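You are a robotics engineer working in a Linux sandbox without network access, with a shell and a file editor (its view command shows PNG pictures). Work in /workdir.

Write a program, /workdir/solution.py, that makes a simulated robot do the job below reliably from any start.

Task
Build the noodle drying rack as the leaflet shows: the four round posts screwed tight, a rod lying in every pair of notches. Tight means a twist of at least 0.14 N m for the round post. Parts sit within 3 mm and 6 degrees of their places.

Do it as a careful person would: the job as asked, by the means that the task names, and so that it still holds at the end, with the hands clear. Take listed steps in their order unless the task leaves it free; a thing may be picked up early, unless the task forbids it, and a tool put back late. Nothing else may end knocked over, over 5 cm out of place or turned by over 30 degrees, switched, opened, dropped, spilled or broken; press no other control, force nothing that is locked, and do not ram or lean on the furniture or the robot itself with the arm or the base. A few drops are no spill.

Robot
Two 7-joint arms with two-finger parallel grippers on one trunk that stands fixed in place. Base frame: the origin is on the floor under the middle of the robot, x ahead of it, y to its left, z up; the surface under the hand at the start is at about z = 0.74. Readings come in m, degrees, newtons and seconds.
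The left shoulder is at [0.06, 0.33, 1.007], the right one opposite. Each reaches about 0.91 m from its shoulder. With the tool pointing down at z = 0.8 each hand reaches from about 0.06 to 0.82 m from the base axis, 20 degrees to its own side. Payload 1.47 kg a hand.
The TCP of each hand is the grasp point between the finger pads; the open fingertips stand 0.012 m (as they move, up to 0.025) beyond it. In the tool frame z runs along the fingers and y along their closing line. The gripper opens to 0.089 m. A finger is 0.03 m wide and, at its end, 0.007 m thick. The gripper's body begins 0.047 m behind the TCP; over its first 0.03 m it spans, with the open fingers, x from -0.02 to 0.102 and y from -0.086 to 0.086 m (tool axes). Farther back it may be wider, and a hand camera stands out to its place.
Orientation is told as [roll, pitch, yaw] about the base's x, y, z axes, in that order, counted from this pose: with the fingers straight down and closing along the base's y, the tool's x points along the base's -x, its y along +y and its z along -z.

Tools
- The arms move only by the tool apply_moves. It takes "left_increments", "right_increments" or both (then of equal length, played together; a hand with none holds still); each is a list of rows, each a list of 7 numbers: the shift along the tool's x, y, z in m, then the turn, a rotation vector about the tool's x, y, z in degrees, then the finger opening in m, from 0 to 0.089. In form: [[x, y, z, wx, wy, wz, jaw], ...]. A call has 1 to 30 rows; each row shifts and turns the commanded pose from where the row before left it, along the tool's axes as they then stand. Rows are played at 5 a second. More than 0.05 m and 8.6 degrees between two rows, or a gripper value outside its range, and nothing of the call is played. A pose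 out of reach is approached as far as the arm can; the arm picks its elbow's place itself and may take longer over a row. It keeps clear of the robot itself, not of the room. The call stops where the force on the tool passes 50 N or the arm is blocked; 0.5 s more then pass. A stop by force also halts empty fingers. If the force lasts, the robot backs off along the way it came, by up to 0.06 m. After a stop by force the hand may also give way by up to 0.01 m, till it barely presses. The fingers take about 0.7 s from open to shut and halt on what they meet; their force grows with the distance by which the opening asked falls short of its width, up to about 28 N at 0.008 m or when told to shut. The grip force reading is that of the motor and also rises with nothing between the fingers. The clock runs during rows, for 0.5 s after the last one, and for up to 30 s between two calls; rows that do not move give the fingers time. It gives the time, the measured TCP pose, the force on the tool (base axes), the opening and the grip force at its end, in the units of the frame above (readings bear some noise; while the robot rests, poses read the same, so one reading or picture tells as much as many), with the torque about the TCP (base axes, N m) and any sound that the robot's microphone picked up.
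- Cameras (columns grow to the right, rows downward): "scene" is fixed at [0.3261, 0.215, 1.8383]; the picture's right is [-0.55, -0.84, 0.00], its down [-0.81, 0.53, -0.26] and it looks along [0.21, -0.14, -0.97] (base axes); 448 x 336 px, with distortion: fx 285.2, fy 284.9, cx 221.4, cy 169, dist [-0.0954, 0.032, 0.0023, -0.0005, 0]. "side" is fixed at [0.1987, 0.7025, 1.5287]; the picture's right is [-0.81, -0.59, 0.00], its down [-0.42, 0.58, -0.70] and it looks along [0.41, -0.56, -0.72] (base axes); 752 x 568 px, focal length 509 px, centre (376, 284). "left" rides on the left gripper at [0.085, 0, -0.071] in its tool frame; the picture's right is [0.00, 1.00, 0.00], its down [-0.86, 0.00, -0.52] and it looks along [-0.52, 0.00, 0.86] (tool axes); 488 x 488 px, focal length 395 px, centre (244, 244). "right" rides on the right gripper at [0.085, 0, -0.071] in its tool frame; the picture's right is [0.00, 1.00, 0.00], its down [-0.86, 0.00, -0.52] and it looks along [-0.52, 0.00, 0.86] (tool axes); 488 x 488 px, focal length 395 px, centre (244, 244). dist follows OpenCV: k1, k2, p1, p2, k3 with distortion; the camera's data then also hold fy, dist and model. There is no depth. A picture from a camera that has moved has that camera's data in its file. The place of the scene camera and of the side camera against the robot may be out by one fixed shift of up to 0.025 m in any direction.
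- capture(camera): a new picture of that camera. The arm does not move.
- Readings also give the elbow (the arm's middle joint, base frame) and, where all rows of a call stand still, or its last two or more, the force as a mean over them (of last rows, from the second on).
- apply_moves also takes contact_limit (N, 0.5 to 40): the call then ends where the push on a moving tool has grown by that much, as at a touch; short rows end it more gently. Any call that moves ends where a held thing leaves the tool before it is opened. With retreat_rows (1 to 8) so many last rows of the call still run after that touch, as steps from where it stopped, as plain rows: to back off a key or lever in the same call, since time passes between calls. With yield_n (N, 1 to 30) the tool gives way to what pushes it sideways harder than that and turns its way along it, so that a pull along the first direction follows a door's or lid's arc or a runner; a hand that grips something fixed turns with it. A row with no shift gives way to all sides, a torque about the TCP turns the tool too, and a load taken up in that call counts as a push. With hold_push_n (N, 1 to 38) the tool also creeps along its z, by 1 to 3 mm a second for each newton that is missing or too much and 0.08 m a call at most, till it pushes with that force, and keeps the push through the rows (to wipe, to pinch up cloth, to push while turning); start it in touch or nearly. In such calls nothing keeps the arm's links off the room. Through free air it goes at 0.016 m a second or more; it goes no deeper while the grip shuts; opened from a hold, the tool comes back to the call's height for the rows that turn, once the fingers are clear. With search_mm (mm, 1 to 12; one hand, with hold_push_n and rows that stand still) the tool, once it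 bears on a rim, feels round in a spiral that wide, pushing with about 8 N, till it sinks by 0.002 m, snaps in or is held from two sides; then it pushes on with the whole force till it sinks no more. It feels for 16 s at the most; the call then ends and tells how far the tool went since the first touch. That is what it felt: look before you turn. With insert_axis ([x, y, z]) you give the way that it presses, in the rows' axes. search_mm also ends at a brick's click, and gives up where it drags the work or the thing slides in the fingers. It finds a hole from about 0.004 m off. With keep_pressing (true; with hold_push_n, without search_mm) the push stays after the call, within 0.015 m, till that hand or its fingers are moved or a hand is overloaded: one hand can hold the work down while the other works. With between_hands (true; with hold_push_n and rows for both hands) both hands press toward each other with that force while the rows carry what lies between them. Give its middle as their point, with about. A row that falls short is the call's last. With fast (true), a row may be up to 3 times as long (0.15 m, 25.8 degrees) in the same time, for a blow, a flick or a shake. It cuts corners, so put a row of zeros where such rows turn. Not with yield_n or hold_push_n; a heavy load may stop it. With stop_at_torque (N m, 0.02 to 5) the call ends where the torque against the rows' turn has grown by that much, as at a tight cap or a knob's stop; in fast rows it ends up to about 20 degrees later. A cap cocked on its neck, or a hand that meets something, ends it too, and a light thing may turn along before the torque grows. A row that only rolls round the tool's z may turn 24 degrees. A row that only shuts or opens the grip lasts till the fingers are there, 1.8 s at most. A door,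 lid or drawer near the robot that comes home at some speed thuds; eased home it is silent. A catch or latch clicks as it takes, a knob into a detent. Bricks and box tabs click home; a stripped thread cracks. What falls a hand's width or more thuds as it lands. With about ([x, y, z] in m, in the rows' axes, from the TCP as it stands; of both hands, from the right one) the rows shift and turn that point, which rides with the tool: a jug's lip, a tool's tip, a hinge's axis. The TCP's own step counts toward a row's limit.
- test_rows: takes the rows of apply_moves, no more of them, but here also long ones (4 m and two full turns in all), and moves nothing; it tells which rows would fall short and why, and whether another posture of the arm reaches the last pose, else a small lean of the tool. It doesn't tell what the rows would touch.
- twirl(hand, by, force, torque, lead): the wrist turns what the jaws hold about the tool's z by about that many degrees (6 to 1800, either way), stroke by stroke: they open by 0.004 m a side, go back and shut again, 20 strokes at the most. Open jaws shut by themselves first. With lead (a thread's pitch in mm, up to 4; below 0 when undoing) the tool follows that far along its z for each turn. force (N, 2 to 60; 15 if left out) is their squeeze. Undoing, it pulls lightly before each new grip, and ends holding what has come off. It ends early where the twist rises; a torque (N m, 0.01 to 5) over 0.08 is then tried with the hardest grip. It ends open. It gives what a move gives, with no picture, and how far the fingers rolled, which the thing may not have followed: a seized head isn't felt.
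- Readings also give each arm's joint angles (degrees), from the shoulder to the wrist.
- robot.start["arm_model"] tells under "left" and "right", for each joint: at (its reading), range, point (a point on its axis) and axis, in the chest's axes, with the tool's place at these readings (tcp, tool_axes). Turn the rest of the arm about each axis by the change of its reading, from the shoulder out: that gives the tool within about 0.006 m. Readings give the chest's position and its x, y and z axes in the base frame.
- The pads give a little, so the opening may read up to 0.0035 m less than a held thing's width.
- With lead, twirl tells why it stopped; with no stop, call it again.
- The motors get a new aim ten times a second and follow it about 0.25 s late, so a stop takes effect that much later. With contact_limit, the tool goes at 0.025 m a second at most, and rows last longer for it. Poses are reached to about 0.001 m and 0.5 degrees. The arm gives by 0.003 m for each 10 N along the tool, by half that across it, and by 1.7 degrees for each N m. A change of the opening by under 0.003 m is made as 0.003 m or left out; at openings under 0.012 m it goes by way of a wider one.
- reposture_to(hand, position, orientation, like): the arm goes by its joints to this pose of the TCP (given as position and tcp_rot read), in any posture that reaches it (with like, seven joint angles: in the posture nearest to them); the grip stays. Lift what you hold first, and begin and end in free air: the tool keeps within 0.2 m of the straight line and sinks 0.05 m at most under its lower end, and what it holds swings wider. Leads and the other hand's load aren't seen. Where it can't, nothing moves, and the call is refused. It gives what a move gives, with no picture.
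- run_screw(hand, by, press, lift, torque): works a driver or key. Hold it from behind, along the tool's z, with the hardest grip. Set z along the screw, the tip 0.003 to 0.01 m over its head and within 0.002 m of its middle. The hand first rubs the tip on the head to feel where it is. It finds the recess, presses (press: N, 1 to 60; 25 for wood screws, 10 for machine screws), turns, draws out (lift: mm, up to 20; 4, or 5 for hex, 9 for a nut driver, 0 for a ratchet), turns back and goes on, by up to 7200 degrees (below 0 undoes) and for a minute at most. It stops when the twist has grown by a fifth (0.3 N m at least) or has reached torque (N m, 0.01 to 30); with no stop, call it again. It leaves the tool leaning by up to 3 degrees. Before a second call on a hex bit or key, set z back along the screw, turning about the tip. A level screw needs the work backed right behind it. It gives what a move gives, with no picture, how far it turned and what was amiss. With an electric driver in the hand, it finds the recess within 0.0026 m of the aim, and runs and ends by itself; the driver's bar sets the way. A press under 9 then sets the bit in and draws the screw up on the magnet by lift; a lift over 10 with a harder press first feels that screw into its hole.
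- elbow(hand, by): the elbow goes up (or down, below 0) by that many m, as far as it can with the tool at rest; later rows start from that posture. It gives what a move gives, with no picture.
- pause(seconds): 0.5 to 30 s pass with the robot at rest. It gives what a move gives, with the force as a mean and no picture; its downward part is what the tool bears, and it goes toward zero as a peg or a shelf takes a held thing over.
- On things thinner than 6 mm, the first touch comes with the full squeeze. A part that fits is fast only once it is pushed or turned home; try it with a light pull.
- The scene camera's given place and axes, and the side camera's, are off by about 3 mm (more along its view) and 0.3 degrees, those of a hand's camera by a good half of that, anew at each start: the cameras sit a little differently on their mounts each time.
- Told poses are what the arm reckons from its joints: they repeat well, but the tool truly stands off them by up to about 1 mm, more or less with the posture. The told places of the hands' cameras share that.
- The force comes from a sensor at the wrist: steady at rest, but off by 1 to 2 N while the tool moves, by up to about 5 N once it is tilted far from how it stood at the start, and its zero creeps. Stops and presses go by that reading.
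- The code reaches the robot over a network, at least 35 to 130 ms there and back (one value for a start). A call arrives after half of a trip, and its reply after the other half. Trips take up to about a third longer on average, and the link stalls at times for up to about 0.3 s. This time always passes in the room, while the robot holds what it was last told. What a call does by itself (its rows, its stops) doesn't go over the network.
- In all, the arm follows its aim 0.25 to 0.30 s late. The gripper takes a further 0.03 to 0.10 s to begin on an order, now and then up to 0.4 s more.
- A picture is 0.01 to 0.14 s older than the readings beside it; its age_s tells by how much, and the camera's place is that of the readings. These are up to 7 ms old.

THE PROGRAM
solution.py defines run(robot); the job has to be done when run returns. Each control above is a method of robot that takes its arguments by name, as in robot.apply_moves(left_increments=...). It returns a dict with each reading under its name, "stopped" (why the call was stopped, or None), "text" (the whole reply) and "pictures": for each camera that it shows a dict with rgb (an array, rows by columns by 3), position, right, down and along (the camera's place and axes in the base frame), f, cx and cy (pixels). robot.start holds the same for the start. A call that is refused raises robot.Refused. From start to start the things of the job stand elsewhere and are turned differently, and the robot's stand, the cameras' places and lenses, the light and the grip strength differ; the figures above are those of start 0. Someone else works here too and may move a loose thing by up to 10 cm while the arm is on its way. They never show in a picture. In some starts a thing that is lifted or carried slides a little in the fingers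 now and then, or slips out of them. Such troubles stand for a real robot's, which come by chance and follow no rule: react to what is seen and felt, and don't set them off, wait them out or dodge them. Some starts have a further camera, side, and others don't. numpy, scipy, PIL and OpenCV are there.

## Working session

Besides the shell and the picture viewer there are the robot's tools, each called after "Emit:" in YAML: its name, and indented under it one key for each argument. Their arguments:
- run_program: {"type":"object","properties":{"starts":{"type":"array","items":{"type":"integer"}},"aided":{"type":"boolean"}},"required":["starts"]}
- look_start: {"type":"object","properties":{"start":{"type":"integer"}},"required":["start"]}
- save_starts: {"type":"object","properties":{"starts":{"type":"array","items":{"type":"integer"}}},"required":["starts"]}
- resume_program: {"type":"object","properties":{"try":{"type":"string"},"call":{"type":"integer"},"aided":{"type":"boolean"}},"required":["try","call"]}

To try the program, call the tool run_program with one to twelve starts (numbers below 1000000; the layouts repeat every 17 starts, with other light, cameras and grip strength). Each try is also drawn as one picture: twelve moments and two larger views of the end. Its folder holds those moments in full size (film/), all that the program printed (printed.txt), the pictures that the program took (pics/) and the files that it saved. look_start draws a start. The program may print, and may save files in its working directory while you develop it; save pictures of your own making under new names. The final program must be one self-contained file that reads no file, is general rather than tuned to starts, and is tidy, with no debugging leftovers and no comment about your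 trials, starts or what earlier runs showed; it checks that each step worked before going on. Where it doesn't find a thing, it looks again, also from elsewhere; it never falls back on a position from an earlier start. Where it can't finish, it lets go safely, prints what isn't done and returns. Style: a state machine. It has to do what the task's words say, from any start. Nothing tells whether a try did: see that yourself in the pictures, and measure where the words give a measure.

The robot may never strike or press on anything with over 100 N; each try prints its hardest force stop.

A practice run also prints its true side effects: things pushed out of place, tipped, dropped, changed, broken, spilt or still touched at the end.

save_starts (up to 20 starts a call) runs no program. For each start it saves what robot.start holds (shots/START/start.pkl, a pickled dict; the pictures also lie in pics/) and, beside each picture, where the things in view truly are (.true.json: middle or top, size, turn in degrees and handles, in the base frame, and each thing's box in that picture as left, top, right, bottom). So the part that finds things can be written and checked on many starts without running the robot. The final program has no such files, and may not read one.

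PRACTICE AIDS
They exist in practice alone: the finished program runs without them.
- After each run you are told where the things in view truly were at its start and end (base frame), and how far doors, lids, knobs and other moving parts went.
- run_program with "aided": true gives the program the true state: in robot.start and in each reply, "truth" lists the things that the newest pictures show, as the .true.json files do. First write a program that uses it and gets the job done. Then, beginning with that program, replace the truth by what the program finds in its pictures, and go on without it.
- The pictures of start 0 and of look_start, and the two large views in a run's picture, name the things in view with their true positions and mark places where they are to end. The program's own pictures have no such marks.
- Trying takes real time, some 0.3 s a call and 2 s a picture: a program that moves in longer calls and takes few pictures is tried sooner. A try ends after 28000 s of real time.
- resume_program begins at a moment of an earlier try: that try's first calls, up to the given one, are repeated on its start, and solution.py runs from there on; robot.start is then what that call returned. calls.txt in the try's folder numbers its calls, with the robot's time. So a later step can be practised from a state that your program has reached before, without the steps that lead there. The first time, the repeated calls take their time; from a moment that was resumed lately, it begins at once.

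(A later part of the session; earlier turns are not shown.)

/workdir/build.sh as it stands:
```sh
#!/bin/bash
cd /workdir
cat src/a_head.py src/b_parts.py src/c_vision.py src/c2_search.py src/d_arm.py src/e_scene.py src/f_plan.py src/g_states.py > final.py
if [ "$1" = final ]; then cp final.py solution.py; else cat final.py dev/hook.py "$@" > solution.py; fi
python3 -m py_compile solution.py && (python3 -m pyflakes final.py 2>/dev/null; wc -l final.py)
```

```bash
cd /workdir; cat src/f_plan.py
```

```text
# ---------------------------------------------------------------- planning

PAD = 0.011             # how far the fingertips reach past the line along which they hold a part
SHALLOW_PAD = -0.0035   # the same for a part that is only tipped or swept
NARROW = 0.0065         # the least by which the fingers open wider than a part
LIFT = 0.035            # the straight way up that frees a part from what holds it
TIPPING = 55.0
STROKE_STEP = 8
TILTS = (0, 8, -8, 15, -15, 22, -22, 30, -30, 38, -38, 46, -46)

# How a part is held: its width, the opening to approach with, places along it to hold it by (best first), further ones
# for laying it aside, the steps in which the fingers can go round it, and the turns that leave it looking the same.
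Handling = namedtuple("Handling", "width opening holds spare_holds roll_step symmetries")
Plan = namedtuple("Plan", "arm part grip opening goal cost")


def symmetries(roll_step, flips):
    return np.array([pose(rotation=turn(X, flip) @ turn(Z, roll)) for flip in flips for roll in range(0, 360, roll_step)])


def on_axis(*heights, x=0.0):
    return [(x, 0.0, z) for z in heights]


POST_HOLDS = on_axis(POST - 0.016, POST - 0.028, POST - 0.042)
HANDLING = {
    SQUARE_POST: Handling(0.022, 0.037, POST_HOLDS, on_axis(0.035, 0.016), 90, symmetries(90, [0])),
    ROUND_POST: Handling(0.022, 0.037, POST_HOLDS, on_axis(0.035, 0.016), 15, symmetries(15, [0])),
    RAIL: Handling(0.022, 0.035, on_axis(0, 0.034, -0.034, x=0.0125), on_axis(0.06, -0.06, 0.085, -0.085, x=0.0125),
                   90, symmetries(360, [0, 180])),
    ROD: Handling(0.012, 0.021, on_axis(0, 0.025, -0.025, 0.05, -0.05, 0.075, -0.075), on_axis(0.1, -0.1, 0.125, -0.125),
                  15, symmetries(15, [0, 180]))}


def grasps(scene, part, pad=PAD, anywhere=False):
    """Tool poses that hold the part with the fingertips clear of the ground, and a cost for each."""
    handling = HANDLING[part.shape]
    first_roll = heading(part.pose[2, :2]) + 90.0 if handling.roll_step < 90 else 0.0
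    tools, costs = [], []
    for roll in range(0, 360, handling.roll_step):
        closing = part.pose[:3, :3] @ toward(first_roll + roll)
        if abs(closing[2]) > (0.3 if handling.roll_step < 90 else 0.72):
            continue
        for tilt, (rank, hold) in itertools.product(TILTS, enumerate(handling.holds + anywhere * handling.spare_holds)):
            along = turn(closing, tilt) @ unit(closing * closing[2] - Z)
            tool = pose(carried(part.pose, hold) - (finger_tip(0.0) - pad) * along,
                        np.column_stack([np.cross(closing, along), closing, along]))
            back = max(0.002 - scene.headroom(tool, handling.opening), 0.0) / max(-along[2], 0.1)
            slant = abs(along @ part.pose[:3, 2])
            if (pad - back) * np.sqrt(max(1 - slant ** 2, 0.0)) + 0.015 * slant > min(pad - 0.001, 0.004) and back < 0.015:
                tools.append(shifted(tool, -back * along))
                costs.append(0.3 * rank + 30.0 * back)
    return np.reshape(tools, (-1, 4, 4)), np.array(costs)


def strain(arm, tools):
    return np.maximum(arm.effort(tools), arm.effort(shifted(tools, LIFT * Z)))


def access(scene, arm, tool, opening, obstacles):
    """The clearance of a hand that comes straight down to `tool`."""
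    return min(scene.clearance(arm, shifted(tool, height * Z), opening, obstacles) for height in (0.0, 0.02, 0.05))


def released(tool, shape):
    """The pose that lets go of a part without the lower finger sinking."""
    handling = HANDLING[shape]
    return shifted(tool, abs(tool[2, 1]) * (handling.opening - handling.width) / 2 * Z)


def plans(scene, arms, parts, goals, **manner):
    """Ways to bring one of `parts` to one of the poses `goals`, roomy and easy ones first."""
    tables, totals = [], []
    for part in parts:
        tools, costs = grasps(scene, part, **manner)
        apart = max(outside_base(scene.base.pose, part.balls()[:, :3]).min(), 0.0)      # the rack soon shuts in near parts
        for order, arm in enumerate(arms):
            cost = costs + strain(arm, tools) + scene.misgiving(tools) + 0.3 * order + 1.5 * apart + 25.0 * min(apart, 0.12)
            picks = tools[np.isfinite(cost)]
            places = goals @ (inverse(part.pose) @ picks)[:, None]
            total = cost[np.isfinite(cost), None] + strain(arm, places) + scene.misgiving(places)
            tables += [(arm, part, picks, places, *index) for index in np.argwhere(np.isfinite(total))]
            totals += total[np.isfinite(total)].tolist()
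    obstacles = {part: scene.obstacles(part) for part in parts}

    @functools.lru_cache(maxsize=None)
    def room_to_pick(arm, part, tool):
        """The room round the hand and the opening that gives it; between close neighbours the fingers open less."""
        tool, handling, ways = np.frombuffer(tool).reshape(4, 4), HANDLING[part.shape], []
        for opening in (handling.opening, handling.width + NARROW):
            ways.append((min(access(scene, arm, tool, opening, obstacles[part]), (opening - handling.width) / 2,
                             hand_gap(hand_boxes(opening)[10:], tool, part.balls())), opening))
            if not -0.005 < ways[0][0] < 0.003:
                break
        return max(ways)

    order, tight = np.argsort(totals), []
    for index in order:
        arm, part, picks, places, pick, place = tables[index]
        room, opening = room_to_pick(arm, part, picks[pick].tobytes())
        if room > 0.0005:
            letting_go = released(places[pick, place], part.shape)
            room = min(room, access(scene, arm, letting_go, HANDLING[part.shape].opening, obstacles[part]))
            plan = Plan(arm, part, inverse(picks[pick]) @ part.pose, opening, goals[place], totals[index])
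            if room > 0.003 and opening == HANDLING[part.shape].opening:
                yield plan
            elif room > 0.0005:
                tight.append(plan)
            if tight and totals[index] > tight[0].cost + 2.0:
                yield tight.pop(0)
    yield from tight


def resting_places(scene, part, rotation, near, aloof=False):
    """Poses of the part, with these axes or turned about the vertical, on bare level ground; nearest first.

    If `aloof`, places far from the base and from other parts come first.
    """
    space, places = scene.open_space(part), []
    spots = Survey.grid[::12, ::12].reshape(-1, 2)
    remote = np.maximum(np.min([length(spots - shoulder[:2]) for shoulder in SHOULDERS.values()], 0) - 0.68, 0.0)
    for angle in range(0, 360, 30):
        axes = turn(Z, angle) @ rotation
        footprint = np.pad(spots, ((0, 0), (0, 1)))[:, None] + part.shape.balls[:, :3] @ axes.T
        room = space[Ground.cells(footprint)].min(1)
        costs = length(spots - near[:2]) + 3.0 * remote - 8.0 * np.minimum(room, 0.075 if aloof else 0.05)
        costs -= aloof * 8.0 * np.minimum(outside_base(scene.base.pose, footprint).min(1), 0.09)
        for spot, cost in zip(spots[room > 0.022], costs[room > 0.022]):
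            height = scene.height(np.append(spot, 0.0)) - np.min(part.shape.edges[:, 0] @ axes[2])
            places.append((cost, pose([*spot, height], axes)))
    return [place for _, place in sorted(places, key=lambda entry: entry[0])]


def detours(scene, arms, part, goals=None):
    """Ways to put a part on a bare spot from where it can go to one of `goals`, or else out of the way.

    A rail that lies on its side is tipped up.
    """
    variants = HANDLING[part.shape].symmetries[::max(1, 90 // HANDLING[part.shape].roll_step // 2)]
    if part.shape is RAIL and rail_roll(part.pose) > 60.0:
        roll = 90.0 * round(rail_roll(part.pose) / 90.0) - TIPPING
        places = resting_places(scene, part, LYING @ turn(Z, roll), part.middle, aloof=goals is None)[:400:2]
        if places:
            yield from plans(scene, arms, [part], (np.array(places)[:, None] @ variants).reshape(-1, 4, 4), pad=SHALLOW_PAD)
        return
    if goals is None:
        places = resting_places(scene, part, np.eye(3) if part.pose[2, 2] > 0.9 else LYING, part.middle, aloof=True)
    else:
        places = resting_places(scene, part, LYING, (part.middle + scene.base.middle) / 2)
    for place in places[:420:7]:
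        start, part.pose = part.pose, place
        useful = goals is None or next(plans(scene, arms, [part], goals), None)
        part.pose = start
        if useful:
            yield from itertools.islice(plans(scene, arms, [part], place @ variants, anywhere=True), 2)


def blockers(scene, arms, parts):
    """The loose parts that keep the hand from `parts`, beginning with those in the way of the freest grasp."""
    ranked = []
    for part, arm in itertools.product(parts, arms):
        neighbours = [other for other in scene.loose if other is not part and overlap(part, other) > -0.12]
        fixed, opening = scene.obstacles(part, *neighbours), HANDLING[part.shape].opening
        tools, costs = grasps(scene, part, anywhere=True)
        costs = costs + strain(arm, tools)
        feasible = np.argsort(costs)[:np.isfinite(costs).sum()]
        for index in feasible[::1 + len(feasible) // 60]:
            if access(scene, arm, tools[index], opening, fixed) > 0.003:
                group = [other for other in neighbours if access(scene, arm, tools[index], opening, other.balls()) < 0.003]
                ranked += [(len(group) + 0.3 * costs[index], other) for other in group]
    return list(dict.fromkeys(other for _, other in sorted(ranked, key=lambda entry: entry[0])))


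def nudges(scene, arms, parts):
    """Ways to sweep parts that lie too close to a ledge away from it, between the open fingers."""
    for part in parts:
        for distance in () if len(grasps(scene, part)[0]) else (0.012, -0.012, 0.018, -0.018):
            moved = Part(part.shape, shifted(part.pose, distance * unit(np.cross(Z, part.pose[:3, 2]))))
            if scene.part_clearance(moved, scene.obstacles(part)) > -0.003 and len(grasps(scene, moved)[0]):
                yield from plans(scene, arms, [part], moved.pose[None], pad=SHALLOW_PAD)


def come_to_rest(shape, where):
    """Where a part ends up that is let go at this pose: a rail that leans on an edge falls over."""
    if shape is not RAIL:
        return where
    corners = carried(where, RAIL.edges[:, 0])
    fall = rail_roll(where) - 90.0 * np.floor((rail_roll(where) + 10.0) / 90.0)
    return turned(where, corners[corners[:, 2].argmin()], unit(np.cross(where[:3, 0], Z)), fall)


def sag_room(scene, arm, tools, obstacles):
    """The gap that the held part keeps at these tool poses even if it slides and tips."""
    return min(scene.part_clearance(Part(arm.load.shape, tool @ arm.load.pose), obstacles, sagging=True) for tool in tools)


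def route(scene, arm, goal, step):
    """Poses from here to `goal`, by the lowest way over the things in between."""
    start, obstacles = arm.aim, scene.obstacles()
    opening = round(arm.read("width"), 3)
    wanted = min(0.015, *(scene.clearance(arm, end, opening, obstacles, arm.load) - 0.002 for end in (start, goal)))
    heights = np.arange(max(start[2, 3], goal[2, 3]), max(start[2, 3], goal[2, 3], 1.19) + 0.01, 0.025)
    best, least_lack = None, np.inf
    for height in heights if arm.load else (0.0, *heights):
        corners = [shifted(end, (height - end[2, 3]) * Z) for end in (start, goal) if height > end[2, 3] + 0.002]
        poses = arm.path([corner for corner in corners for _ in range(2)] + [goal], step, 7.5)
        poses = [arm.within_reach(tool) for tool in poses[:-1]] + [goal]
        lack = max(wanted - min(scene.clearance(arm, tool, opening, obstacles, arm.load) for tool in poses), 0.0)
        if arm.load:
            level = [tool for tool in poses if tool[2, 3] > height - 0.003]
            lack += 0.1 * max(0.003 - sag_room(scene, arm, level, obstacles), 0.0)
        if lack < least_lack - 0.0005 or lack == 0.0:
            best, least_lack = poses, lack
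        if lack == 0.0:
            break
    return best


def lookout(scene, arm, slot, place, other_side):
    """The lowest safe tool pose beside the way down to `place` from which the camera sees past the held part.

    The part is not held nearer to the table's edge than it has to be.
    """
    ahead, aside = unit(place[:3, :2].T * (1, 1, 0))
    spots = [shifted(place, distance * ahead + side * aside)
             for distance in {ROD: [0.06], RAIL: [0.03]}.get(slot.shape, [0.0, 0.03]) for side in (-0.04, 0.04)]
    spots.sort(key=lambda spot: arm.stretch(spot) + 3.0 * max(scene.ground.edge + 0.13 - spot[0, 3], 0.0), reverse=other_side)
    obstacles, opening = scene.obstacles(), round(arm.read("width"), 3)
    best, best_room = None, -np.inf
    for height, spot in itertools.product(slot.entry + np.arange(0.035, 0.22, 0.01), spots):
        tools = [arm.within_reach(shifted(tool, height * Z)) for tool in (spot, place)]
        room = min(sag_room(scene, arm, tools, obstacles), *(scene.clearance(arm, tool, opening, obstacles) for tool in tools))
        if room > best_room:
            best, best_room = tools[0], room
        if room > 0.004:
            break
    return best


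def strokes(scene, arm, post):
    """The tool poses of the longest easy stroke that screws the standing round post down."""
    hold, obstacles = carried(post.pose, POST_HOLDS[0]), scene.obstacles(post)
    opening, outward = HANDLING[ROUND_POST].opening, arm.bearing(hold)
    best, best_merit = [], -np.inf
    for lean in TILTS[:1] + TILTS[1::2]:
        rotation = hand_rotation(180.0 + outward, lean * toward(outward))
        middle = pose(hold - (finger_tip(0.0) - PAD) * rotation[:, 2], rotation)

        def usable(tool):
            return np.isfinite(arm.effort(shifted(tool, 0.015 * Z))) and scene.clearance(arm, tool, opening, obstacles) > 0.003

        halves = [list(itertools.takewhile(usable, (turned(middle, hold, Z, way * angle) for angle in range(first, 101, STROKE_STEP))))
                  for way, first in ((1, 0), (-1, STROKE_STEP))]
        stroke = halves[0][::-1] + halves[1] if halves[0] else []
        if len(stroke) > 3 and len(stroke) - 0.45 * lean > best_merit:
            best, best_merit = stroke, len(stroke) - 0.45 * lean
    return best


PUSH_OPENING = 0.07
Push = namedtuple("Push", "arm tools base")


def awkwardness(scene, arms, bases):
    """For each pose of the base, how hard its top places are for the arms that have the parts at hand."""
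    total = np.zeros(len(bases))
    for slot in scene.slots[10:]:
        stock = [part.middle for part in scene.loose if part.shape is slot.shape] or [scene.base.middle]
        arm = min(arms, key=lambda arm: length(arm.shoulder - np.mean(stock, 0)))
        tools, costs = grasps(scene, Part(slot.shape, scene.base.pose @ slot.place))
        tools = bases[:, None] @ (inverse(scene.base.pose) @ tools[costs < 0.2])
        total += np.minimum(strain(arm, tools).min(1), 25.0)
    return total


def base_room(scene, base):
    """The margin that the base at this pose keeps from the table's edge, the trays and loose parts."""
    rim = carried(base, BASE.edges[:, 0])
    parts = np.vstack([part.balls() for part in scene.loose] + [[0, 0, 0, 0]])
    return min(rim[:, 0].min() - scene.ground.edge + 0.015, scene.ground.room[Ground.cells(rim)].min() - 0.012,
               np.min(outside_base(base, parts[:, :3]) - parts[:, 3]) - 0.025)


def pushes(scene, arms):
    """Ways to slide the base, with two fingertips on one side, to where the rack is easier to build."""
    base, slides = scene.base.pose, []
    room = min(base_room(scene, base) - 0.001, 0.0)
    for side, slant, distance, spin in itertools.product(range(4), (-18, -9, 0, 9, 18), np.arange(0.02, 0.13, 0.01),
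                                                         (-14, -7, 0, 7, 14)):
        depth, width = np.roll(BASE_HALF, side)
        inward, along = base[:3, :3] @ toward(90 * side), base[:3, :3] @ toward(90 * side + 90)
        # where on that side a push gives this motion, for a plate that rubs evenly all over
        offset = -(0.1 ** 2 * np.radians(spin) / distance + depth * toward(slant)[1]) / toward(slant)[0]
        steps = [turned(shifted(base, share * distance * turn(Z, slant + share * spin / 2) @ inward),
                        base[:3, 3] + share * distance * turn(Z, slant + share * spin / 2) @ inward, Z, share * spin)
                 for share in np.linspace(0.0, 1.0, 5)]
        if abs(offset) < width - 0.055 and all(base_room(scene, step) > room for step in steps[:0:-1]):
            slides.append((base[:3, 3] - depth * inward + offset * along, inward, steps, 10 * distance + 0.03 * abs(spin)))
    costs = awkwardness(scene, arms, np.array([slide[2][-1] for slide in slides] + [base]))
    costs[:-1] += [slide[3] + 5.0 for slide in slides]
    obstacles = scene.obstacles()
    for index in itertools.takewhile(lambda index: index < len(slides), np.argsort(costs)):
        contact, inward, steps, _ = slides[index]
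        for lean, arm, flip in itertools.product((0, 10, 18, 25, 32, 38), arms, (0, 180)):
            rotation = hand_rotation(heading(inward) + flip, -lean * inward)
            low = max(scene.height(contact - 0.03 * inward), TABLE) + 0.006
            corner = contact - (BASE_TOP - low) * (np.tan(np.radians(lean)) * inward + Z)
            tool = pose(corner - finger_tip(PUSH_OPENING) * rotation[:, 2] - 0.015 * (turn(np.cross(Z, inward), lean) @ inward),
                        rotation)
            tools = [shifted(tool, -0.014 * inward)] + [step @ inverse(base) @ tool for step in steps]
            if np.isfinite(strain(arm, np.array(tools))).all() and access(scene, arm, tools[0], PUSH_OPENING, obstacles) > 0.004 \
                    and all(hand_gap(hand_boxes(PUSH_OPENING), tool, obstacles) > 0.004 for tool in tools):
                yield Push(arm, tools, steps[-1])
                break
```

```bash
cd /workdir; sed -n 1,290p src/g_states.py
```

```text
# ---------------------------------------------------------------- the state machine

class State(enum.Enum):
    START = "raise the hands out of the way"
    SURVEY = "look over the table and find the parts"
    SHIFT_BASE = "slide the base to where its far places can be reached"
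    CHOOSE = "take the next place in the leaflet's order and plan for it"
    APPROACH = "go over the part and look at it"
    NUDGE = "sweep the part away from a ledge"
    GRASP = "take the part"
    CARRY = "bring it over its place and look at both"
    SEAT = "lower it into its place by feel"
    PUT_DOWN = "lay it on a bare spot instead"
    ADJUST = "shift a seated part to the middle of its place"
    CHECK = "look whether it sits"
    TIGHTEN = "screw a round post down"
    INSPECT = "measure the rack after a step of the leaflet"
    RECOVER = "get clear after a move was stopped"
    FINISH = "take the hands away and report"
    DONE = "return"


SURVEY_POINTS = ((0.50, 0.46), (0.71, 0.46), (0.71, 0.26), (0.50, 0.26), (0.50, 0.06), (0.71, 0.06))
HOVER = 0.07
SLIGHTLY_WOUND, BADLY_WOUND = 22.0, 65.0
SEATING_FORCE = 8.0     # newtons
FULL_TWIST, GOOD_TWIST, LEAST_TWIST = 0.2, 0.17, 0.14       # newton metres
TURNING_GRIP, MOST_TURNS, MOST_STROKES = 0.016, 7, 80
MAX_ATTEMPTS, MAX_SURVEYS, MAX_HALTS = 10, 16, 20


class Builder:
    """Each state is the method of its name, which does its work, checks it and returns the next state."""

    def __init__(self, robot):
        self.robot = robot
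        self.arms = [Arm(robot, "right"), Arm(robot, "left")]       # the one at work comes first
        self.scene = Scene()
        self.slot, self.plan, self.purpose = None, None, None       # the purpose is the state that the plan leads to
        self.goal, self.sighting = None, None       # the held part's pose in its slot, and a close look's correction
        self.inspected = 1          # the last step of the leaflet that was seen to be right
        self.surveys, self.fruitless, self.halts, self.shifts = 0, 0, 0, 0

    def run(self):
        state = State.START
        while state is not State.DONE:
            try:
                state = getattr(self, state.name.lower())()
            except Exception as trouble:        # whatever went wrong, the hand has to get clear
                print(f"stopped while trying to {state.value}: {trouble}")
                self.halts += 1
                if state is State.FINISH:
                    state = self.report()
                else:
                    state = State.RECOVER if self.halts < MAX_HALTS + 5 else State.FINISH

    # ------------------------------------------------------------ moves and looks that several states use

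    @property
    def arm(self):
        return self.arms[0]

    def travel(self, goal):
        arm = self.arm
        if self.scene.ground:
            arm.follow(route(self.scene, arm, goal, 0.02 if arm.load else 0.035))
        else:
            arm.move(goal, step=0.035)

    def head_for(self, goal):
        """Travels as near as the arm gets to `goal`, or to a roomy place above it, and relaxes the arm there."""
        arm, scene = self.arm, self.scene
        arm.jaw = arm.jaw if arm.load else JAW_OPEN
        while scene.ground and goal[2, 3] < 1.2 and scene.clearance(arm, goal, JAW_OPEN, scene.obstacles(), arm.load) < 0.045:
            goal = arm.within_reach(shifted(goal, 0.02 * Z))
        with contextlib.suppress(OutOfReach):
            self.travel(goal)
            if SLIGHTLY_WOUND < arm.winding < BADLY_WOUND:
                arm.unwind()

    def park(self):
        """Takes the hand aside and high up, where even a badly wound arm has room to relax."""
        arm = self.arm
        rotation = hand_rotation(180.0 + 20.0 * arm.side, (15.0, 0.0))
        for _ in range(2):
            self.head_for(pose(np.array([0.42, 0.5 * arm.side, 1.2]) - rotation @ CAMERA, rotation))
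            if arm.winding < BADLY_WOUND or arm.pose[2, 3] < 1.1:
                break
            arm.unwind()

    def use(self, arm):
        if arm is not self.arm or arm.winding > BADLY_WOUND:
            self.park()
        if arm is not self.arm:
            self.arms.reverse()

    def snapshot_from(self, camera):
        self.head_for(self.arm.overhead(np.asarray(camera)))
        return self.arm.snapshot()

    def rack_views(self, offsets=((-1, -1), (-1, 1), (1, 1), (1, -1))):
        top = max(part.balls()[:, 2].max() for part in self.scene.rack())
        middle = self.scene.base.middle * (1, 1, 0) + max(top + 0.32, 1.15) * Z - 0.03 * X
        return [self.arm.view(self.snapshot_from(middle + 0.064 * np.array([x, y, 0]))) for x, y in offsets]

    def calibrate(self, snapshots):
        """Finds how the camera sits on the hand, from views of the base with the hand turned three ways."""
        arm, base = self.arm, self.scene.base
        outward = arm.bearing(base.middle)
        spot = arm.shoulder + min(length((base.middle - arm.shoulder)[:2]), 0.64) * toward(outward)
        arm.move(pose([*spot[:2], 1.05], hand_rotation(180.0 + outward)), step=0.035)
        views = []
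        for spin in (-120.0, 0.0, 120.0):
            arm.move(pose([*spot[:2], 0.96], hand_rotation(180.0 + outward + spin)), step=0.035)
            views.append(arm.view())
        arm.rise(0.1)
        views += [arm.view(snapshot) for snapshot in snapshots]
        found = fit([base], views, [], base.pose, [0.003, 0.003, 0, 0, 0, 1.0], mount_spread=[0.0015, 0.0015, 0.004, 0.2, 0.2, 0.2])
        if found.score > FAIR_FIT:
            arm.mount, base.pose = arm.mount @ found.mount, found.motion @ base.pose

    def let_go(self, shape):
        """Opens the fingers and draws them back."""
        arm = self.arm
        arm.jaw, arm.load = HANDLING[shape].opening, None
        tool = released(arm.aim, shape)
        arm.play([tool] * 3)
        arm.move(arm.within_reach(tool @ pose(-0.03 * Z)), step=0.008)
        arm.rise(HOVER - 0.025)

    def lose_sight_of(self, part):
        print(f"a {part.shape.name} is not where it was seen")
        self.scene.forget(part)
        self.scene.mirages.append(part)
        return State.SURVEY

    # ------------------------------------------------------------ the states

    def start(self):
        for _ in range(2):
            self.arms.reverse()
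            self.arm.jaw = JAW_OPEN
            self.arm.rise(max(1.08 - self.arm.pose[2, 3], 0.0))
            self.park()
        return State.SURVEY

    def survey(self):
        scene, first = self.scene, self.scene.ground is None
        if self.surveys == MAX_SURVEYS:
            return State.FINISH
        elsewhere = 0.05 * toward(137.0 * self.surveys) * (self.surveys > 0)
        self.surveys += 1
        snapshots = {}
        for arm in list(self.arms):
            self.use(arm)
            snapshots[arm] = [self.snapshot_from(elsewhere + (x, y * arm.side, 1.19)) for x, y in SURVEY_POINTS]

        def views():
            return [arm.view(snapshot) for arm in self.arms for snapshot in snapshots[arm]]

        if first:
            for arm in self.arms:
                arm.balance = white_balance([picture for picture, _ in snapshots[arm]])
            if not scene.find_base(views()):
                return State.SURVEY
            for arm in list(self.arms):
                self.use(arm)
                self.calibrate(snapshots[arm])
            scene.take_stock(views())
            scene.ground = Ground(views(), scene.base, scene.loose)
            scene.note_holders()
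        else:
            if not scene.refit_rack(views(), 0.004, 1.5) and not scene.find_base(views()):
                return State.SURVEY
            close_views = self.rack_views()
            scene.refit_rack(close_views)
            scene.review(close_views)
            scene.take_stock(views() + close_views)
        missing = {shape.name: scene.missing(shape) for shape in STOCK if scene.missing(shape) > 0}
        self.fruitless = self.fruitless + 1 if missing else 0
        if missing:
            print(f"not found: {missing}")
        return State.SURVEY if 0 < self.fruitless < 3 else State.SHIFT_BASE

    def shift_base(self):
        scene = self.scene
        if self.shifts == 4 or len(scene.rack()) > 1:
            return State.CHOOSE
        for push in itertools.islice(pushes(scene, list(self.arms)), 12):
            self.use(push.arm)
            if self.arm.can_follow([shifted(push.tools[0], LIFT * Z), *push.tools]):
                break
        else:
            return State.CHOOSE
        self.shifts += 1
        arm = self.arm
        arm.jaw = PUSH_OPENING
        self.travel(arm.within_reach(shifted(push.tools[0], HOVER * Z)))
        if scene.refit_rack([arm.view()]):
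            arm.move(shifted(push.tools[0], LIFT * Z))
            if not arm.feel_through(push.tools[0]):
                arm.play(arm.path(push.tools[1:], 0.005, 2.0), contact_limit=30)
                scene.move_rack(arm.pose @ inverse(push.tools[1]))
                arm.move(arm.within_reach(arm.pose @ inverse(push.tools[1]) @ push.tools[0]), step=0.005)
            arm.rise(HOVER)
        views = self.rack_views()
        return State.SHIFT_BASE if scene.find_base(views) and scene.refit_rack(views) else State.SURVEY

    def choose(self):
        scene = self.scene
        unfinished = [slot for slot in scene.slots if not slot.done]
        step = min((slot.step for slot in unfinished), default=scene.slots[-1].step + 1)
        self.inspected = min(self.inspected, step - 1)
        if self.inspected < step - 1:
            return State.INSPECT
        if not unfinished:
            return State.FINISH
        slot = self.slot = max((slot for slot in unfinished if slot.step == step), key=lambda slot: (
            bool(slot.part or scene.occupants(slot)), length(scene.target(slot)[:3, 3] - self.arm.shoulder)))
        if slot.correction is not None:
            slot.corrections += 1
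        elif slot.attempts >= MAX_ATTEMPTS:
            return State.FINISH
        else:
            slot.attempts += 1
            if slot.part:
                return State.TIGHTEN
        for self.purpose, options in self.ways_to_fill(slot):
            for self.plan in itertools.islice(options, 25):
                pick, place = np.array([self.plan.part.pose, self.plan.goal]) @ inverse(self.plan.grip)
                self.use(self.plan.arm)
                if self.arm.can_follow([shifted(pick, LIFT * Z), pick, shifted(place, LIFT * Z), place]):
                    return State.APPROACH
        print(f"{slot}: no way to get a part there")
        if slot.part:
            slot.correction, slot.corrections = None, MAX_CORRECTIONS
            return State.CHOOSE
        slot.attempts += 2
        scene.loose = [part for part in scene.loose if part.shape is not slot.shape]        # they are looked for afresh
        return State.SURVEY

    def ways_to_fill(self, slot):
        """Groups of plans, each with its purpose; what lies in the slot is moved first."""
        scene, arms, occupants = self.scene, list(self.arms), self.scene.occupants(slot)
        if slot.part:
            yield State.ADJUST, plans(scene, arms, [slot.part], shifted(slot.part.pose, slot.correction)[None])
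            return
        goals = scene.target(slot) @ HANDLING[slot.shape].symmetries
        parts = [part for part in occupants or scene.loose if part.shape is slot.shape]
        if slot.attempts == 1:      # before the rack grows in the way
            yield State.NUDGE, nudges(scene, arms, parts)
        if len(occupants) <= 1:
            yield State.CARRY, plans(scene, arms, parts, goals)
        for part in occupants or parts:
            yield State.PUT_DOWN, detours(scene, arms, part, None if occupants else goals)
        yield State.NUDGE, nudges(scene, arms, parts)
        for part in blockers(scene, arms, occupants or parts)[:6]:
            yield State.PUT_DOWN, detours(scene, arms, part)

    def approach(self):
        arm, scene, part = self.arm, self.scene, self.plan.part
        if part.shape is ROD:       # its ends, and the second rail, are out of sight from close by
            if not scene.refit_rack(self.rack_views([(0, 0)])):
                return State.SURVEY
            where = scene.measure(part, [arm.view(self.snapshot_from(part.middle + 0.33 * Z - 0.02 * X))], 0.003, 0.7)
            if where is None:
                return self.lose_sight_of(part)
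            part.pose = where
        arm.jaw = self.plan.opening
        self.travel(arm.within_reach(shifted(part.pose @ inverse(self.plan.grip), HOVER * Z)))
        if not self.follow_with_eye(part, 0.003):
            return self.lose_sight_of(part)
        return State.NUDGE if self.purpose is State.NUDGE else State.GRASP

    def follow_with_eye(self, part, shift):
        where = self.scene.measure(part, [self.arm.view()], shift, 2.5)
        if where is not None:
            lengthwise = (where[:3, 3] - part.pose[:3, 3]) @ where[:3, 2] if part.shape is ROD else 0.0
            part.pose = shifted(where, -lengthwise * where[:3, 2])
        return where is not None

    def straddle(self):
        """Lowers the open fingers round the planned part."""
        arm, pick = self.arm, self.plan.part.pose @ inverse(self.plan.grip)
        if arm.feel_through(arm.within_reach(shifted(pick, (HOVER - 0.015) * Z)), shifted(pick, LIFT * Z), pick):
            if arm.pose[2, 3] - pick[2, 3] > 0.004:
                raise Halted("the fingers met something on the way down")
            arm.rise(0.0015)
```

```bash
cd /workdir; sed -n 290,560p src/g_states.py
```

```text
            arm.rise(0.0015)

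    def nudge(self):
        arm, part = self.arm, self.plan.part
        across = unit(np.cross(Z, part.pose[:3, 2]))
        way = across * ((self.plan.goal - part.pose)[:3, 3] @ across)
        play = unit(way) * (self.plan.opening - HANDLING[part.shape].width) / 2
        self.straddle()
        if arm.feel_through(shifted(arm.aim, -0.008 * Z), force=TOUCH - 1.0, step=0.0007):
            arm.rise(0.001)
        start = arm.pose
        arm.feel_through(shifted(arm.aim, way + play), step=0.002)
        arm.move(shifted(arm.aim, -play), step=0.002)
        part.pose = shifted(part.pose, (arm.pose - start)[:3, 3] * (1, 1, 0))
        arm.rise(HOVER)
        return State.CHOOSE if self.follow_with_eye(part, 0.004) else self.lose_sight_of(part)

    def grasp(self):
        arm, part, grip = self.arm, self.plan.part, self.plan.grip
        self.straddle()
        if not self.follow_with_eye(part, 0.0015):
            arm.rise(HOVER)
            return self.lose_sight_of(part)
        aside = (part.pose @ inverse(grip) - arm.pose)[:3, 3] @ arm.pose[:3, 1]
        if abs(aside) > 0.001:
            arm.move(arm.aim @ pose(aside * Y))
        arm.set_jaw(0.0)
        if not self.grips(part):
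            arm.set_jaw(self.plan.opening)
            raise Halted("the fingers did not close on the part")
        if self.purpose is not State.ADJUST:
            self.scene.forget(part)
            arm.load = Part(part.shape, inverse(arm.pose) @ part.pose)
            arm.rise(LIFT)
        return self.purpose

    def grips(self, part):
        return abs(self.arm.read("width") - HANDLING[part.shape].width) < 0.0045

    def adjust(self):
        arm, slot = self.arm, self.slot
        start, lifted = arm.pose, shifted(arm.aim, 0.0015 * (slot.shape is ROD) * Z)
        arm.feel_through(lifted, shifted(lifted, slot.correction), force=TOUCH + 2.0, step=0.002)
        slot.part.pose, slot.correction = shifted(slot.part.pose, (arm.pose - start)[:3, 3] * (1, 1, 0)), None
        self.let_go(slot.shape)
        return State.CHECK

    def carry(self):
        arm, scene, slot = self.arm, self.scene, self.slot
        goals = scene.target(slot) @ HANDLING[slot.shape].symmetries
        self.goal = goals[nearest(goals, self.plan.goal)]
        self.use(arm)
        self.travel(lookout(scene, arm, slot, self.goal @ inverse(arm.load.pose), slot.attempts % 2 == 0))
        view = arm.view()
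        self.sighting = scene.sight_rack([view], self.goal[:3, 3], spin=0.5, within=0.12 if slot.shape in STANDING else 0.2)
        if self.sighting is None:
            print("the rack is not where it was")
            views = self.rack_views()
            return self.try_again() if scene.find_base(views) and scene.refit_rack(views) else self.set_aside()
        if slot.shape is ROD:       # a rod that has tipped in the fingers is levelled by the rails
            lengthwise = (self.sighting @ self.goal - self.goal)[:3, 3] @ self.goal[:3, 2]
            self.sighting = shifted(self.sighting, -lengthwise * self.goal[:3, 2])
        elif self.load_has_slid(view) and not self.can_set_down(self.goal):
            return self.set_aside()
        return State.SEAT

    def load_has_slid(self, view):
        """Measures how the part sits in the fingers; tells whether it has slid or tipped there."""
        arm = self.arm
        view.in_hand = view.in_hand[:1]
        held, grip = Part(arm.load.shape, arm.pose @ arm.load.pose), arm.pose @ pose((finger_tip(0.0) - PAD) * Z)
        best = firm = fit([held], [view], [], grip, [0.001, 0.0007, 0.001, 0.5, 1.0, 0.5])
        for tip, play, margin in ((0, 1.0, 0.03), (0, 4.0, 0.08), *((tip, 4.0, 0.1) for tip in (9, -9, 18, -18, 27, -27))):
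            guess = shifted(turned(np.eye(4), grip[:3, 3], grip[:3, 1], tip), -0.004 * Z)
            found = fit([Part(held.shape, guess @ held.pose)], [view], [], grip, [0.004, 0.0007, 0.004, 0.5, play, 0.5])
            sunk = (found.motion @ guess @ grip - grip)[2, 3] < 0.0005
            if sunk and found.score > max(best.score + 0.01, firm.score + margin):
                best = found._replace(motion=found.motion @ guess)
            if play > 1.0 and best.score > 0.6:
                break
        if best.score > FAIR_FIT:
            arm.load.pose = inverse(arm.pose) @ best.motion @ held.pose
        return best is not firm

    def can_set_down(self, goal):
        """Whether the hand can bring its load to the pose `goal` and open there."""
        arm, scene, shape = self.arm, self.scene, self.arm.load.shape
        tool = goal @ inverse(arm.load.pose)
        return (np.isfinite(strain(arm, tool))
                and access(scene, arm, released(tool, shape), HANDLING[shape].opening, scene.obstacles()) > 0.0005)

    def seat(self):
        arm, slot = self.arm, self.slot
        rest = THREAD if slot.shape is ROUND_POST else 0.0
        goal = shifted(self.sighting @ self.goal, rest * Z)
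        place, depth = goal @ inverse(arm.load.pose), slot.entry - rest
        allowed = depth + 0.013 if slot.shape is ROD else min(depth / 2, 0.006)     # a rod may hang low in the fingers

        def gap():
            return (arm.pose @ arm.load.pose - goal)[2, 3]

        top = max((arm.aim - place)[2, 3], depth + 0.02)
        way = [arm.within_reach(shifted(place, height * Z)) for height in (top, *np.linspace(top, depth + 0.006, 4))]
        if not arm.feel_through(*way, force=SEATING_FORCE, step=0.005):
            arm.feel_through(shifted(place, -0.006 * Z), force=SEATING_FORCE, step=0.002)
        if self.grips(slot) and allowed < gap() < depth + 0.004:
            arm.play([arm.aim] * 5, hold_push_n=SEATING_FORCE, search_mm=4, insert_axis=(-arm.pose[2, :3]).tolist())
        if not self.grips(slot):
            raise Halted("the fingers lost their hold")
        if gap() > allowed:
            print(f"{slot}: it does not go in")
            arm.rise(LIFT)
            return self.try_again()
        slot.fill(Part(slot.shape, shifted(self.goal, rest * Z)))
        self.let_go(slot.shape)
        return State.CHECK

    def try_again(self):
        self.slot.attempts += 1
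        if self.purpose is State.PUT_DOWN or self.slot.attempts % 4 == 0 or self.halts >= MAX_HALTS:
            return self.set_aside()
        return State.CARRY

    def set_aside(self):
        """Plans to put the held part on a bare spot, a new one after each halt, or else back where it was."""
        arm = self.arm
        held, goal = Part(arm.load.shape, arm.pose @ arm.load.pose), self.plan.part.pose
        places = filter(self.can_set_down, resting_places(self.scene, held, self.plan.goal[:3, :3], held.middle))
        for place in itertools.islice(places, 3 * self.halts, 3 * self.halts + 60, 4):
            tool = place @ inverse(arm.load.pose)
            if arm.can_follow([shifted(tool, LIFT * Z), tool]):
                goal = place
                break
        self.plan, self.purpose = self.plan._replace(goal=goal), State.PUT_DOWN
        return State.PUT_DOWN

    def put_down(self):
        arm = self.arm
        tool = self.plan.goal @ inverse(arm.load.pose)
        self.travel(arm.within_reach(shifted(tool, LIFT * Z)))
        if not arm.feel_through(shifted(tool, 0.006 * Z)):
            arm.feel_through(shifted(tool, -0.003 * Z), force=TOUCH - 1.0, step=0.001)
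        part = Part(arm.load.shape, come_to_rest(arm.load.shape, arm.pose @ arm.load.pose))
        self.scene.loose.append(part)
        self.let_go(part.shape)
        views = [arm.view(self.snapshot_from(part.middle * (1, 1, 0) + (-0.03, aside, 1.19))) for aside in (-0.08, 0.08)]
        return State.CHOOSE if self.scene.locate(part, views, 0.004, 1.5) else self.lose_sight_of(part)

    def check(self):
        slot = self.slot
        where = self.scene.measure(slot.part, [self.arm.view()], 0.002, 1.0)
        if where is None or self.scene.misplacement(slot, Part(slot.shape, where)) > TOLERANCE[slot.shape] + 0.002:
            return State.INSPECT
        return State.CHOOSE

    def tighten(self):
        scene, slot = self.scene, self.slot
        ways = {arm: strokes(scene, arm, slot.part) for arm in self.arms}
        self.use(max(ways, key=lambda arm: len(ways[arm]) * (1 + (arm is self.arm))))
        arm, stroke, opening = self.arm, ways[self.arm], HANDLING[ROUND_POST].opening
        if not stroke:
            return State.SURVEY
        arm.jaw = opening
        self.travel(arm.within_reach(shifted(stroke[len(stroke) // 2], HOVER * Z)))
        where = scene.measure(slot.part, [arm.view()], 0.002, 0.0)
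        if where is None:
            return State.SURVEY
        axis = Part(ROUND_POST, where).middle
        aside = (axis - slot.part.middle) * (1, 1, 0)
        stroke = [shifted(tool, aside - (THREAD / 2 + PITCH * STROKE_STEP * k / 360) * Z) for k, tool in enumerate(stroke)]
        if arm.feel_through(*[arm.within_reach(shifted(stroke[len(stroke) // 2], height * Z)) for height in (0.05, 0.03, 0.0)]):
            raise Halted("the fingers met something on the way down")
        turns, wanted = 0.0, GOOD_TWIST
        for _ in range(MOST_STROKES):
            arm.follow(stroke[nearest(stroke, arm.pose)::-1])
            arm.set_jaw(TURNING_GRIP)
            stopped = arm.play(stroke[1:], stop_at_torque=0.14)
            gripping = arm.twist(axis)
            arm.set_jaw(opening)
            turns += STROKE_STEP * nearest(stroke, arm.pose) / 360
            if gripping - arm.twist(axis) > 0.06 or turns > THREAD / PITCH + (-0.4 if stopped else 0.8):
                slot.tight = self.final_twist(stroke, axis) > wanted
                wanted = max(wanted - 0.01, LEAST_TWIST)
            if slot.tight or turns > MOST_TURNS:
                break
        if slot.tight:
            slot.part.pose = shifted(slot.part.pose, (scene.target(slot) - slot.part.pose)[2, 3] * Z)
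        else:
            print(f"{slot}: it does not get tight")
            slot.attempts += 2
        self.let_go(ROUND_POST)
        return State.CHECK if slot.tight else State.INSPECT

    def final_twist(self, stroke, axis):
        """Turns the post on in small steps, with the hardest grip; returns the largest twist that it took."""
        arm = self.arm
        reached = nearest(stroke, arm.pose)
        first = max(min(reached, len(stroke) - 7), 0)

        def twist_at(angle):
            tool = turned(stroke[first], axis, Z, -angle)
            arm.play(arm.path([tool], 0.01, 7.5) + [tool] * 3)
            return arm.twist(axis)

        arm.follow(stroke[first:reached + 1][::-1])
        unloaded, twists = twist_at(0), {}
        arm.set_jaw(0.0)
        for angle in range(3, min(48, STROKE_STEP * (len(stroke) - first - 1)) + 1, 3):
            twists[angle] = twist_at(angle)
            if twists[angle] - unloaded > FULL_TWIST:
                break
        arm.set_jaw(HANDLING[ROUND_POST].opening)
        peak = max(twists, key=twists.get)
        return twists[peak] - twist_at(peak)        # the sensor's zero changes with the posture

    def inspect(self):
        scene, count = self.scene, len(self.scene.others())
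        views = self.rack_views()
        if not scene.refit_rack(views):
            return State.SURVEY
        scene.review(views)
        self.inspected = min((slot.step - 1 for slot in scene.slots if not slot.done), default=scene.slots[-1].step)
        return State.CHOOSE if len(scene.others()) == count else State.SURVEY

    def recover(self):
        arm = self.arm
        arm.play([arm.aim] * 2)
        if arm.load and arm.read("width") < HANDLING[arm.load.shape].width - 0.005:
            print(f"a {arm.load.shape.name} slipped out of the fingers")
            arm.load = None
        else:
            self.scene.snags.append(arm.pose)
        if not arm.load and arm.jaw < 0.02:
            arm.set_jaw(arm.read("width") + 0.015)
        arm.rise(0.03 if arm.load else HOVER)
        if not arm.load:
            return State.SURVEY if self.halts < MAX_HALTS else State.FINISH
        self.use(arm)
        return self.try_again()

    def finish(self):
        arm = self.arm
        if arm.load:        # it is lowered until it rests on something
            with contextlib.suppress(OutOfReach):
                arm.feel_through(shifted(arm.aim, (TABLE - arm.aim[2, 3]) * Z))
            self.let_go(arm.load.shape)
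        self.park()
        return self.report()

    def report(self):
        faults = []
        for slot in self.scene.slots:
            if not slot.part:
                faults.append(f"{slot} is missing")
            elif self.scene.misplacement(slot, slot.part) > 0.003:
                faults.append(f"{slot} is out of its place")
            elif slot.shape is ROUND_POST and not slot.tight:
                faults.append(f"{slot} is not tight")
        print("\n".join(f"not done: {fault}" for fault in faults) or "the rack is built")
        return State.DONE


def run(robot):
    Builder(robot).run()
```

```bash
cd /workdir; ./build.sh >/dev/null; ls runs | tail -20; cat dev/mt.py; cat dev/r2.py; cat dev/slib.py; cat dev/s2.py; cat dev/drop.py; python3 dev/mt.py 023_start7 355 378
```

```text
019_start106
019_start108
019_start109
019_start110
019_start112
019_start113
021_start15
022_start114
022_start115
022_start116
022_start117
022_start118
022_start125
022_start127
022_start129
022_start130
023_start0
023_start10
023_start4
023_start7
"""mt.py run from to [cols] [scale] -> montage of captured pictures"""
import sys,pickle,cv2,numpy as np,os
run,a,b=sys.argv[1],int(sys.argv[2]),int(sys.argv[3]); cols=int(sys.argv[4]) if len(sys.argv)>4 else 4; sc=float(sys.argv[5]) if len(sys.argv)>5 else 0.8
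first,calls=pickle.load(open(f'/workdir/runs/{run}/calls.pkl','rb')); ims=[]
for i,(n,k,r) in enumerate(calls,1):
    if a<=i<=b and n=='capture':
        im=cv2.imdecode(r['pictures'][k['camera']]['png'],1)[...,::-1]; im=cv2.resize(im,None,fx=sc,fy=sc,interpolation=cv2.INTER_AREA if sc<1 else cv2.INTER_CUBIC)
        cv2.putText(im,f'{i}{k["camera"][0]}',(4,16),0,0.5,(0,255,255),1); ims.append(im)
while len(ims)%cols: ims.append(ims[0]*0)
if os.path.exists('/workdir/v/a.png'): os.remove('/workdir/v/a.png')
cv2.imwrite('/workdir/v/a.png',np.vstack([np.hstack(ims[i:i+cols]) for i in range(0,len(ims),cols)]))
"""r2.py run upto -> pickles every take_stock call (scene before, views) into dev/ts_<run>_<call>.pkl"""
import sys; sys.path.insert(0,'/workdir/dev')
import replay,pickle,numpy as np,io,contextlib,cv2
run,upto=sys.argv[1],int(sys.argv[2])
m,robot=replay.load('/workdir/runs/'+run,upto=upto)
P=lambda p:(p.shape.name,p.pose) if p else None
vi=m.View.__init__
def init(s,picture,in_hand,camera,mount,balance):
    vi(s,picture,in_hand,camera,mount,balance); s.src=({**picture,'rgb':cv2.imencode('.png',picture['rgb'])[1]},in_hand[0].pose,in_hand[0].opening,camera,mount,balance)
m.View.__init__=init
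fi=m.fingers
def fingers(tool,opening):
    p=fi(tool,opening); p.opening=opening; return p
m.fingers=fingers
ts=m.Scene.take_stock
def take(sc,views):
    d=dict(base=sc.base.pose,loose=[P(p) for p in sc.loose],slots=[(P(s.part),s.tight) for s in sc.slots],holders=sc.holders,ground=sc.ground and sc.ground.__dict__,views=[v.src for v in views])
    pickle.dump(d,open(f'/workdir/dev/ts_{run}_{robot.i}.pkl','wb'))
    if robot.i>=upto: raise KeyboardInterrupt
    ts(sc,views)
m.Scene.take_stock=take
with contextlib.redirect_stdout(io.StringIO()): m.run(robot,dump=False)
exec(open('/workdir/dev/vlib.py').read())
SH={s.name:s for s in (BASE,SQUARE_POST,ROUND_POST,RAIL,ROD)}
class FakeRobot: start={'left_width':0.089,'right_width':0.089,'left_tcp_rot':[0,0,0],'right_tcp_rot':[0,0,0],'left_position':[.4,.1,1.1],'right_position':[.4,-.1,1.1]}
arms=[Arm(FakeRobot,'right'),Arm(FakeRobot,'left')]
def saved_scene(name):
    d=load(f'/workdir/dev/sc_{name}.pkl'); sc=Scene(); sc.base=Part(BASE,d['base']); sc.loose=[Part(SH[n],p) for n,p in d['loose']]; sc.holders=d['holders']
    sc.ground=Ground.__new__(Ground); sc.ground.__dict__=d['ground']
    for s,(p,t) in zip(sc.slots,d['slots']):
        if p: s.part=Part(SH[p[0]],p[1]); s.tight=t
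    return sc
def scene_of(s):
    b,L,h,g=load('/workdir/dev/scenes.pkl')[s]; sc=Scene(); sc.base=Part(BASE,b); sc.loose=[Part(SH[n],p) for n,p in L]; sc.holders=h
    sc.ground=Ground.__new__(Ground); sc.ground.__dict__=g; return sc
def plot(sc,f='v/a.png',extra=()):
    S=4; h=sc.ground.heights
    im=np.dstack([np.where(h>0.75,60,np.where(h>0.741,150,200))]*3).astype(np.uint8); im=cv2.resize(im,None,fx=2,fy=2,interpolation=cv2.INTER_NEAREST)
    px=lambda p:(int((p[1]+0.76)/0.001),int((p[0]-0.24)/0.001))
    cv2.polylines(im,[np.array([px(carried(sc.base.pose,(x*.15,y*.11,0))) for x,y in ((1,1),(1,-1),(-1,-1),(-1,1))])],True,(0,0,0))
    cv2.line(im,px((sc.ground.edge,-1)),px((sc.ground.edge,1)),(255,0,0))
    for b in sc.holders: cv2.circle(im,px(b),int(b[3]*1000),(255,255,0),1)
    for p in sc.others(sc.base)+list(extra):
        for b in p.balls(): cv2.circle(im,px(b),int(b[3]*1000),(0,0,255) if p in sc.loose else (0,160,0) if p in extra else (0,90,160),1)
    if os.path.exists(f): os.remove(f)
    cv2.imwrite(f,im[::-1,::-1])
def stock_case(name):
    d=load(f'/workdir/dev/ts_{name}.pkl'); sc=Scene(); sc.base=Part(BASE,d['base']); sc.loose=[Part(SH[n],p) for n,p in d['loose']]; sc.holders=d['holders']
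    if d['ground']: sc.ground=Ground.__new__(Ground); sc.ground.__dict__=d['ground']
    for s,(p,t) in zip(sc.slots,d['slots']):
        if p: s.part=Part(SH[p[0]],p[1]); s.tight=t
    return sc,[View({**p,'rgb':cv2.imdecode(p['rgb'],1)},[fingers(t,w)],c,m,b) for p,t,w,c,m,b in d['views']]
exec(open('/workdir/dev/slib.py').read())
for name in sys.argv[1:]:
    sc,views=stock_case(name); t=time.time(); sc.take_stock(views)
    out=f'{name} {time.time()-t:.0f}s miss {[sc.missing(k) for k in STOCK]} '
    for p in sc.loose:
        v=from_one_camera(p,views); f=fit([p],v,sc.others(p),pose(p.middle),[.001]*3+[.5]*3)
        out+=f"{p.shape.name[:3]}:{f.score*100:.0f}@{p.middle[2]*1000:.0f} "
    print(out,flush=True)

# ==== DEV: deliberate drops, to practise the recovery
MAX_SURVEYS, MAX_HALTS = 40, 40
RNG = np.random.default_rng(int(abs(time.time()) * 1000) % 100000)
DROP = {'armed': False, 'n': 0, 'p': 0.3}
_carry = Builder.carry
def carry(self):
    DROP['armed'] = self.slot.attempts == 1 and RNG.random() < DROP['p'] and DROP['n'] < 8
    try:
        return _carry(self)
    finally:
        DROP['armed'] = False
Builder.carry = carry
_follow = Arm.follow
def follow(self, poses):
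    if DROP['armed'] and self.load and len(poses) > 3:
        DROP['armed'] = False; DROP['n'] += 1
        k = int(RNG.integers(len(poses) // 4, len(poses) - 1)) + 1
        if k > 1: self.play(poses[:k - 1])
        self.jaw = self.read('width') + 0.005
        self.play(poses[k - 1:k + 3])
        print('DROP', self.load.shape.name, 'at', self.pose[:3, 3], 'edge %.3f' % BUILDER.scene.ground.edge)
        self.set_jaw(0.0)
        raise Halted('dropped on purpose')
    return _follow(self, poses)
Arm.follow = follow
_shift_base = Builder.shift_base
def shift_base(self):
    sc = self.scene
    for shape in STOCK:
        for _ in range(max(sc.missing(shape), 0)):
            print('LOST', shape.name); STOCK[shape] -= 1
            gone = [[s for s in sc.slots if s.shape is shape and not s.part][-1]]
            for s in sc.slots:
                if any(g in s.supports for g in gone): gone.append(s)
            sc.slots = [s for s in sc.slots if s not in gone]
    return _shift_base(self)
Builder.shift_base = shift_base
```

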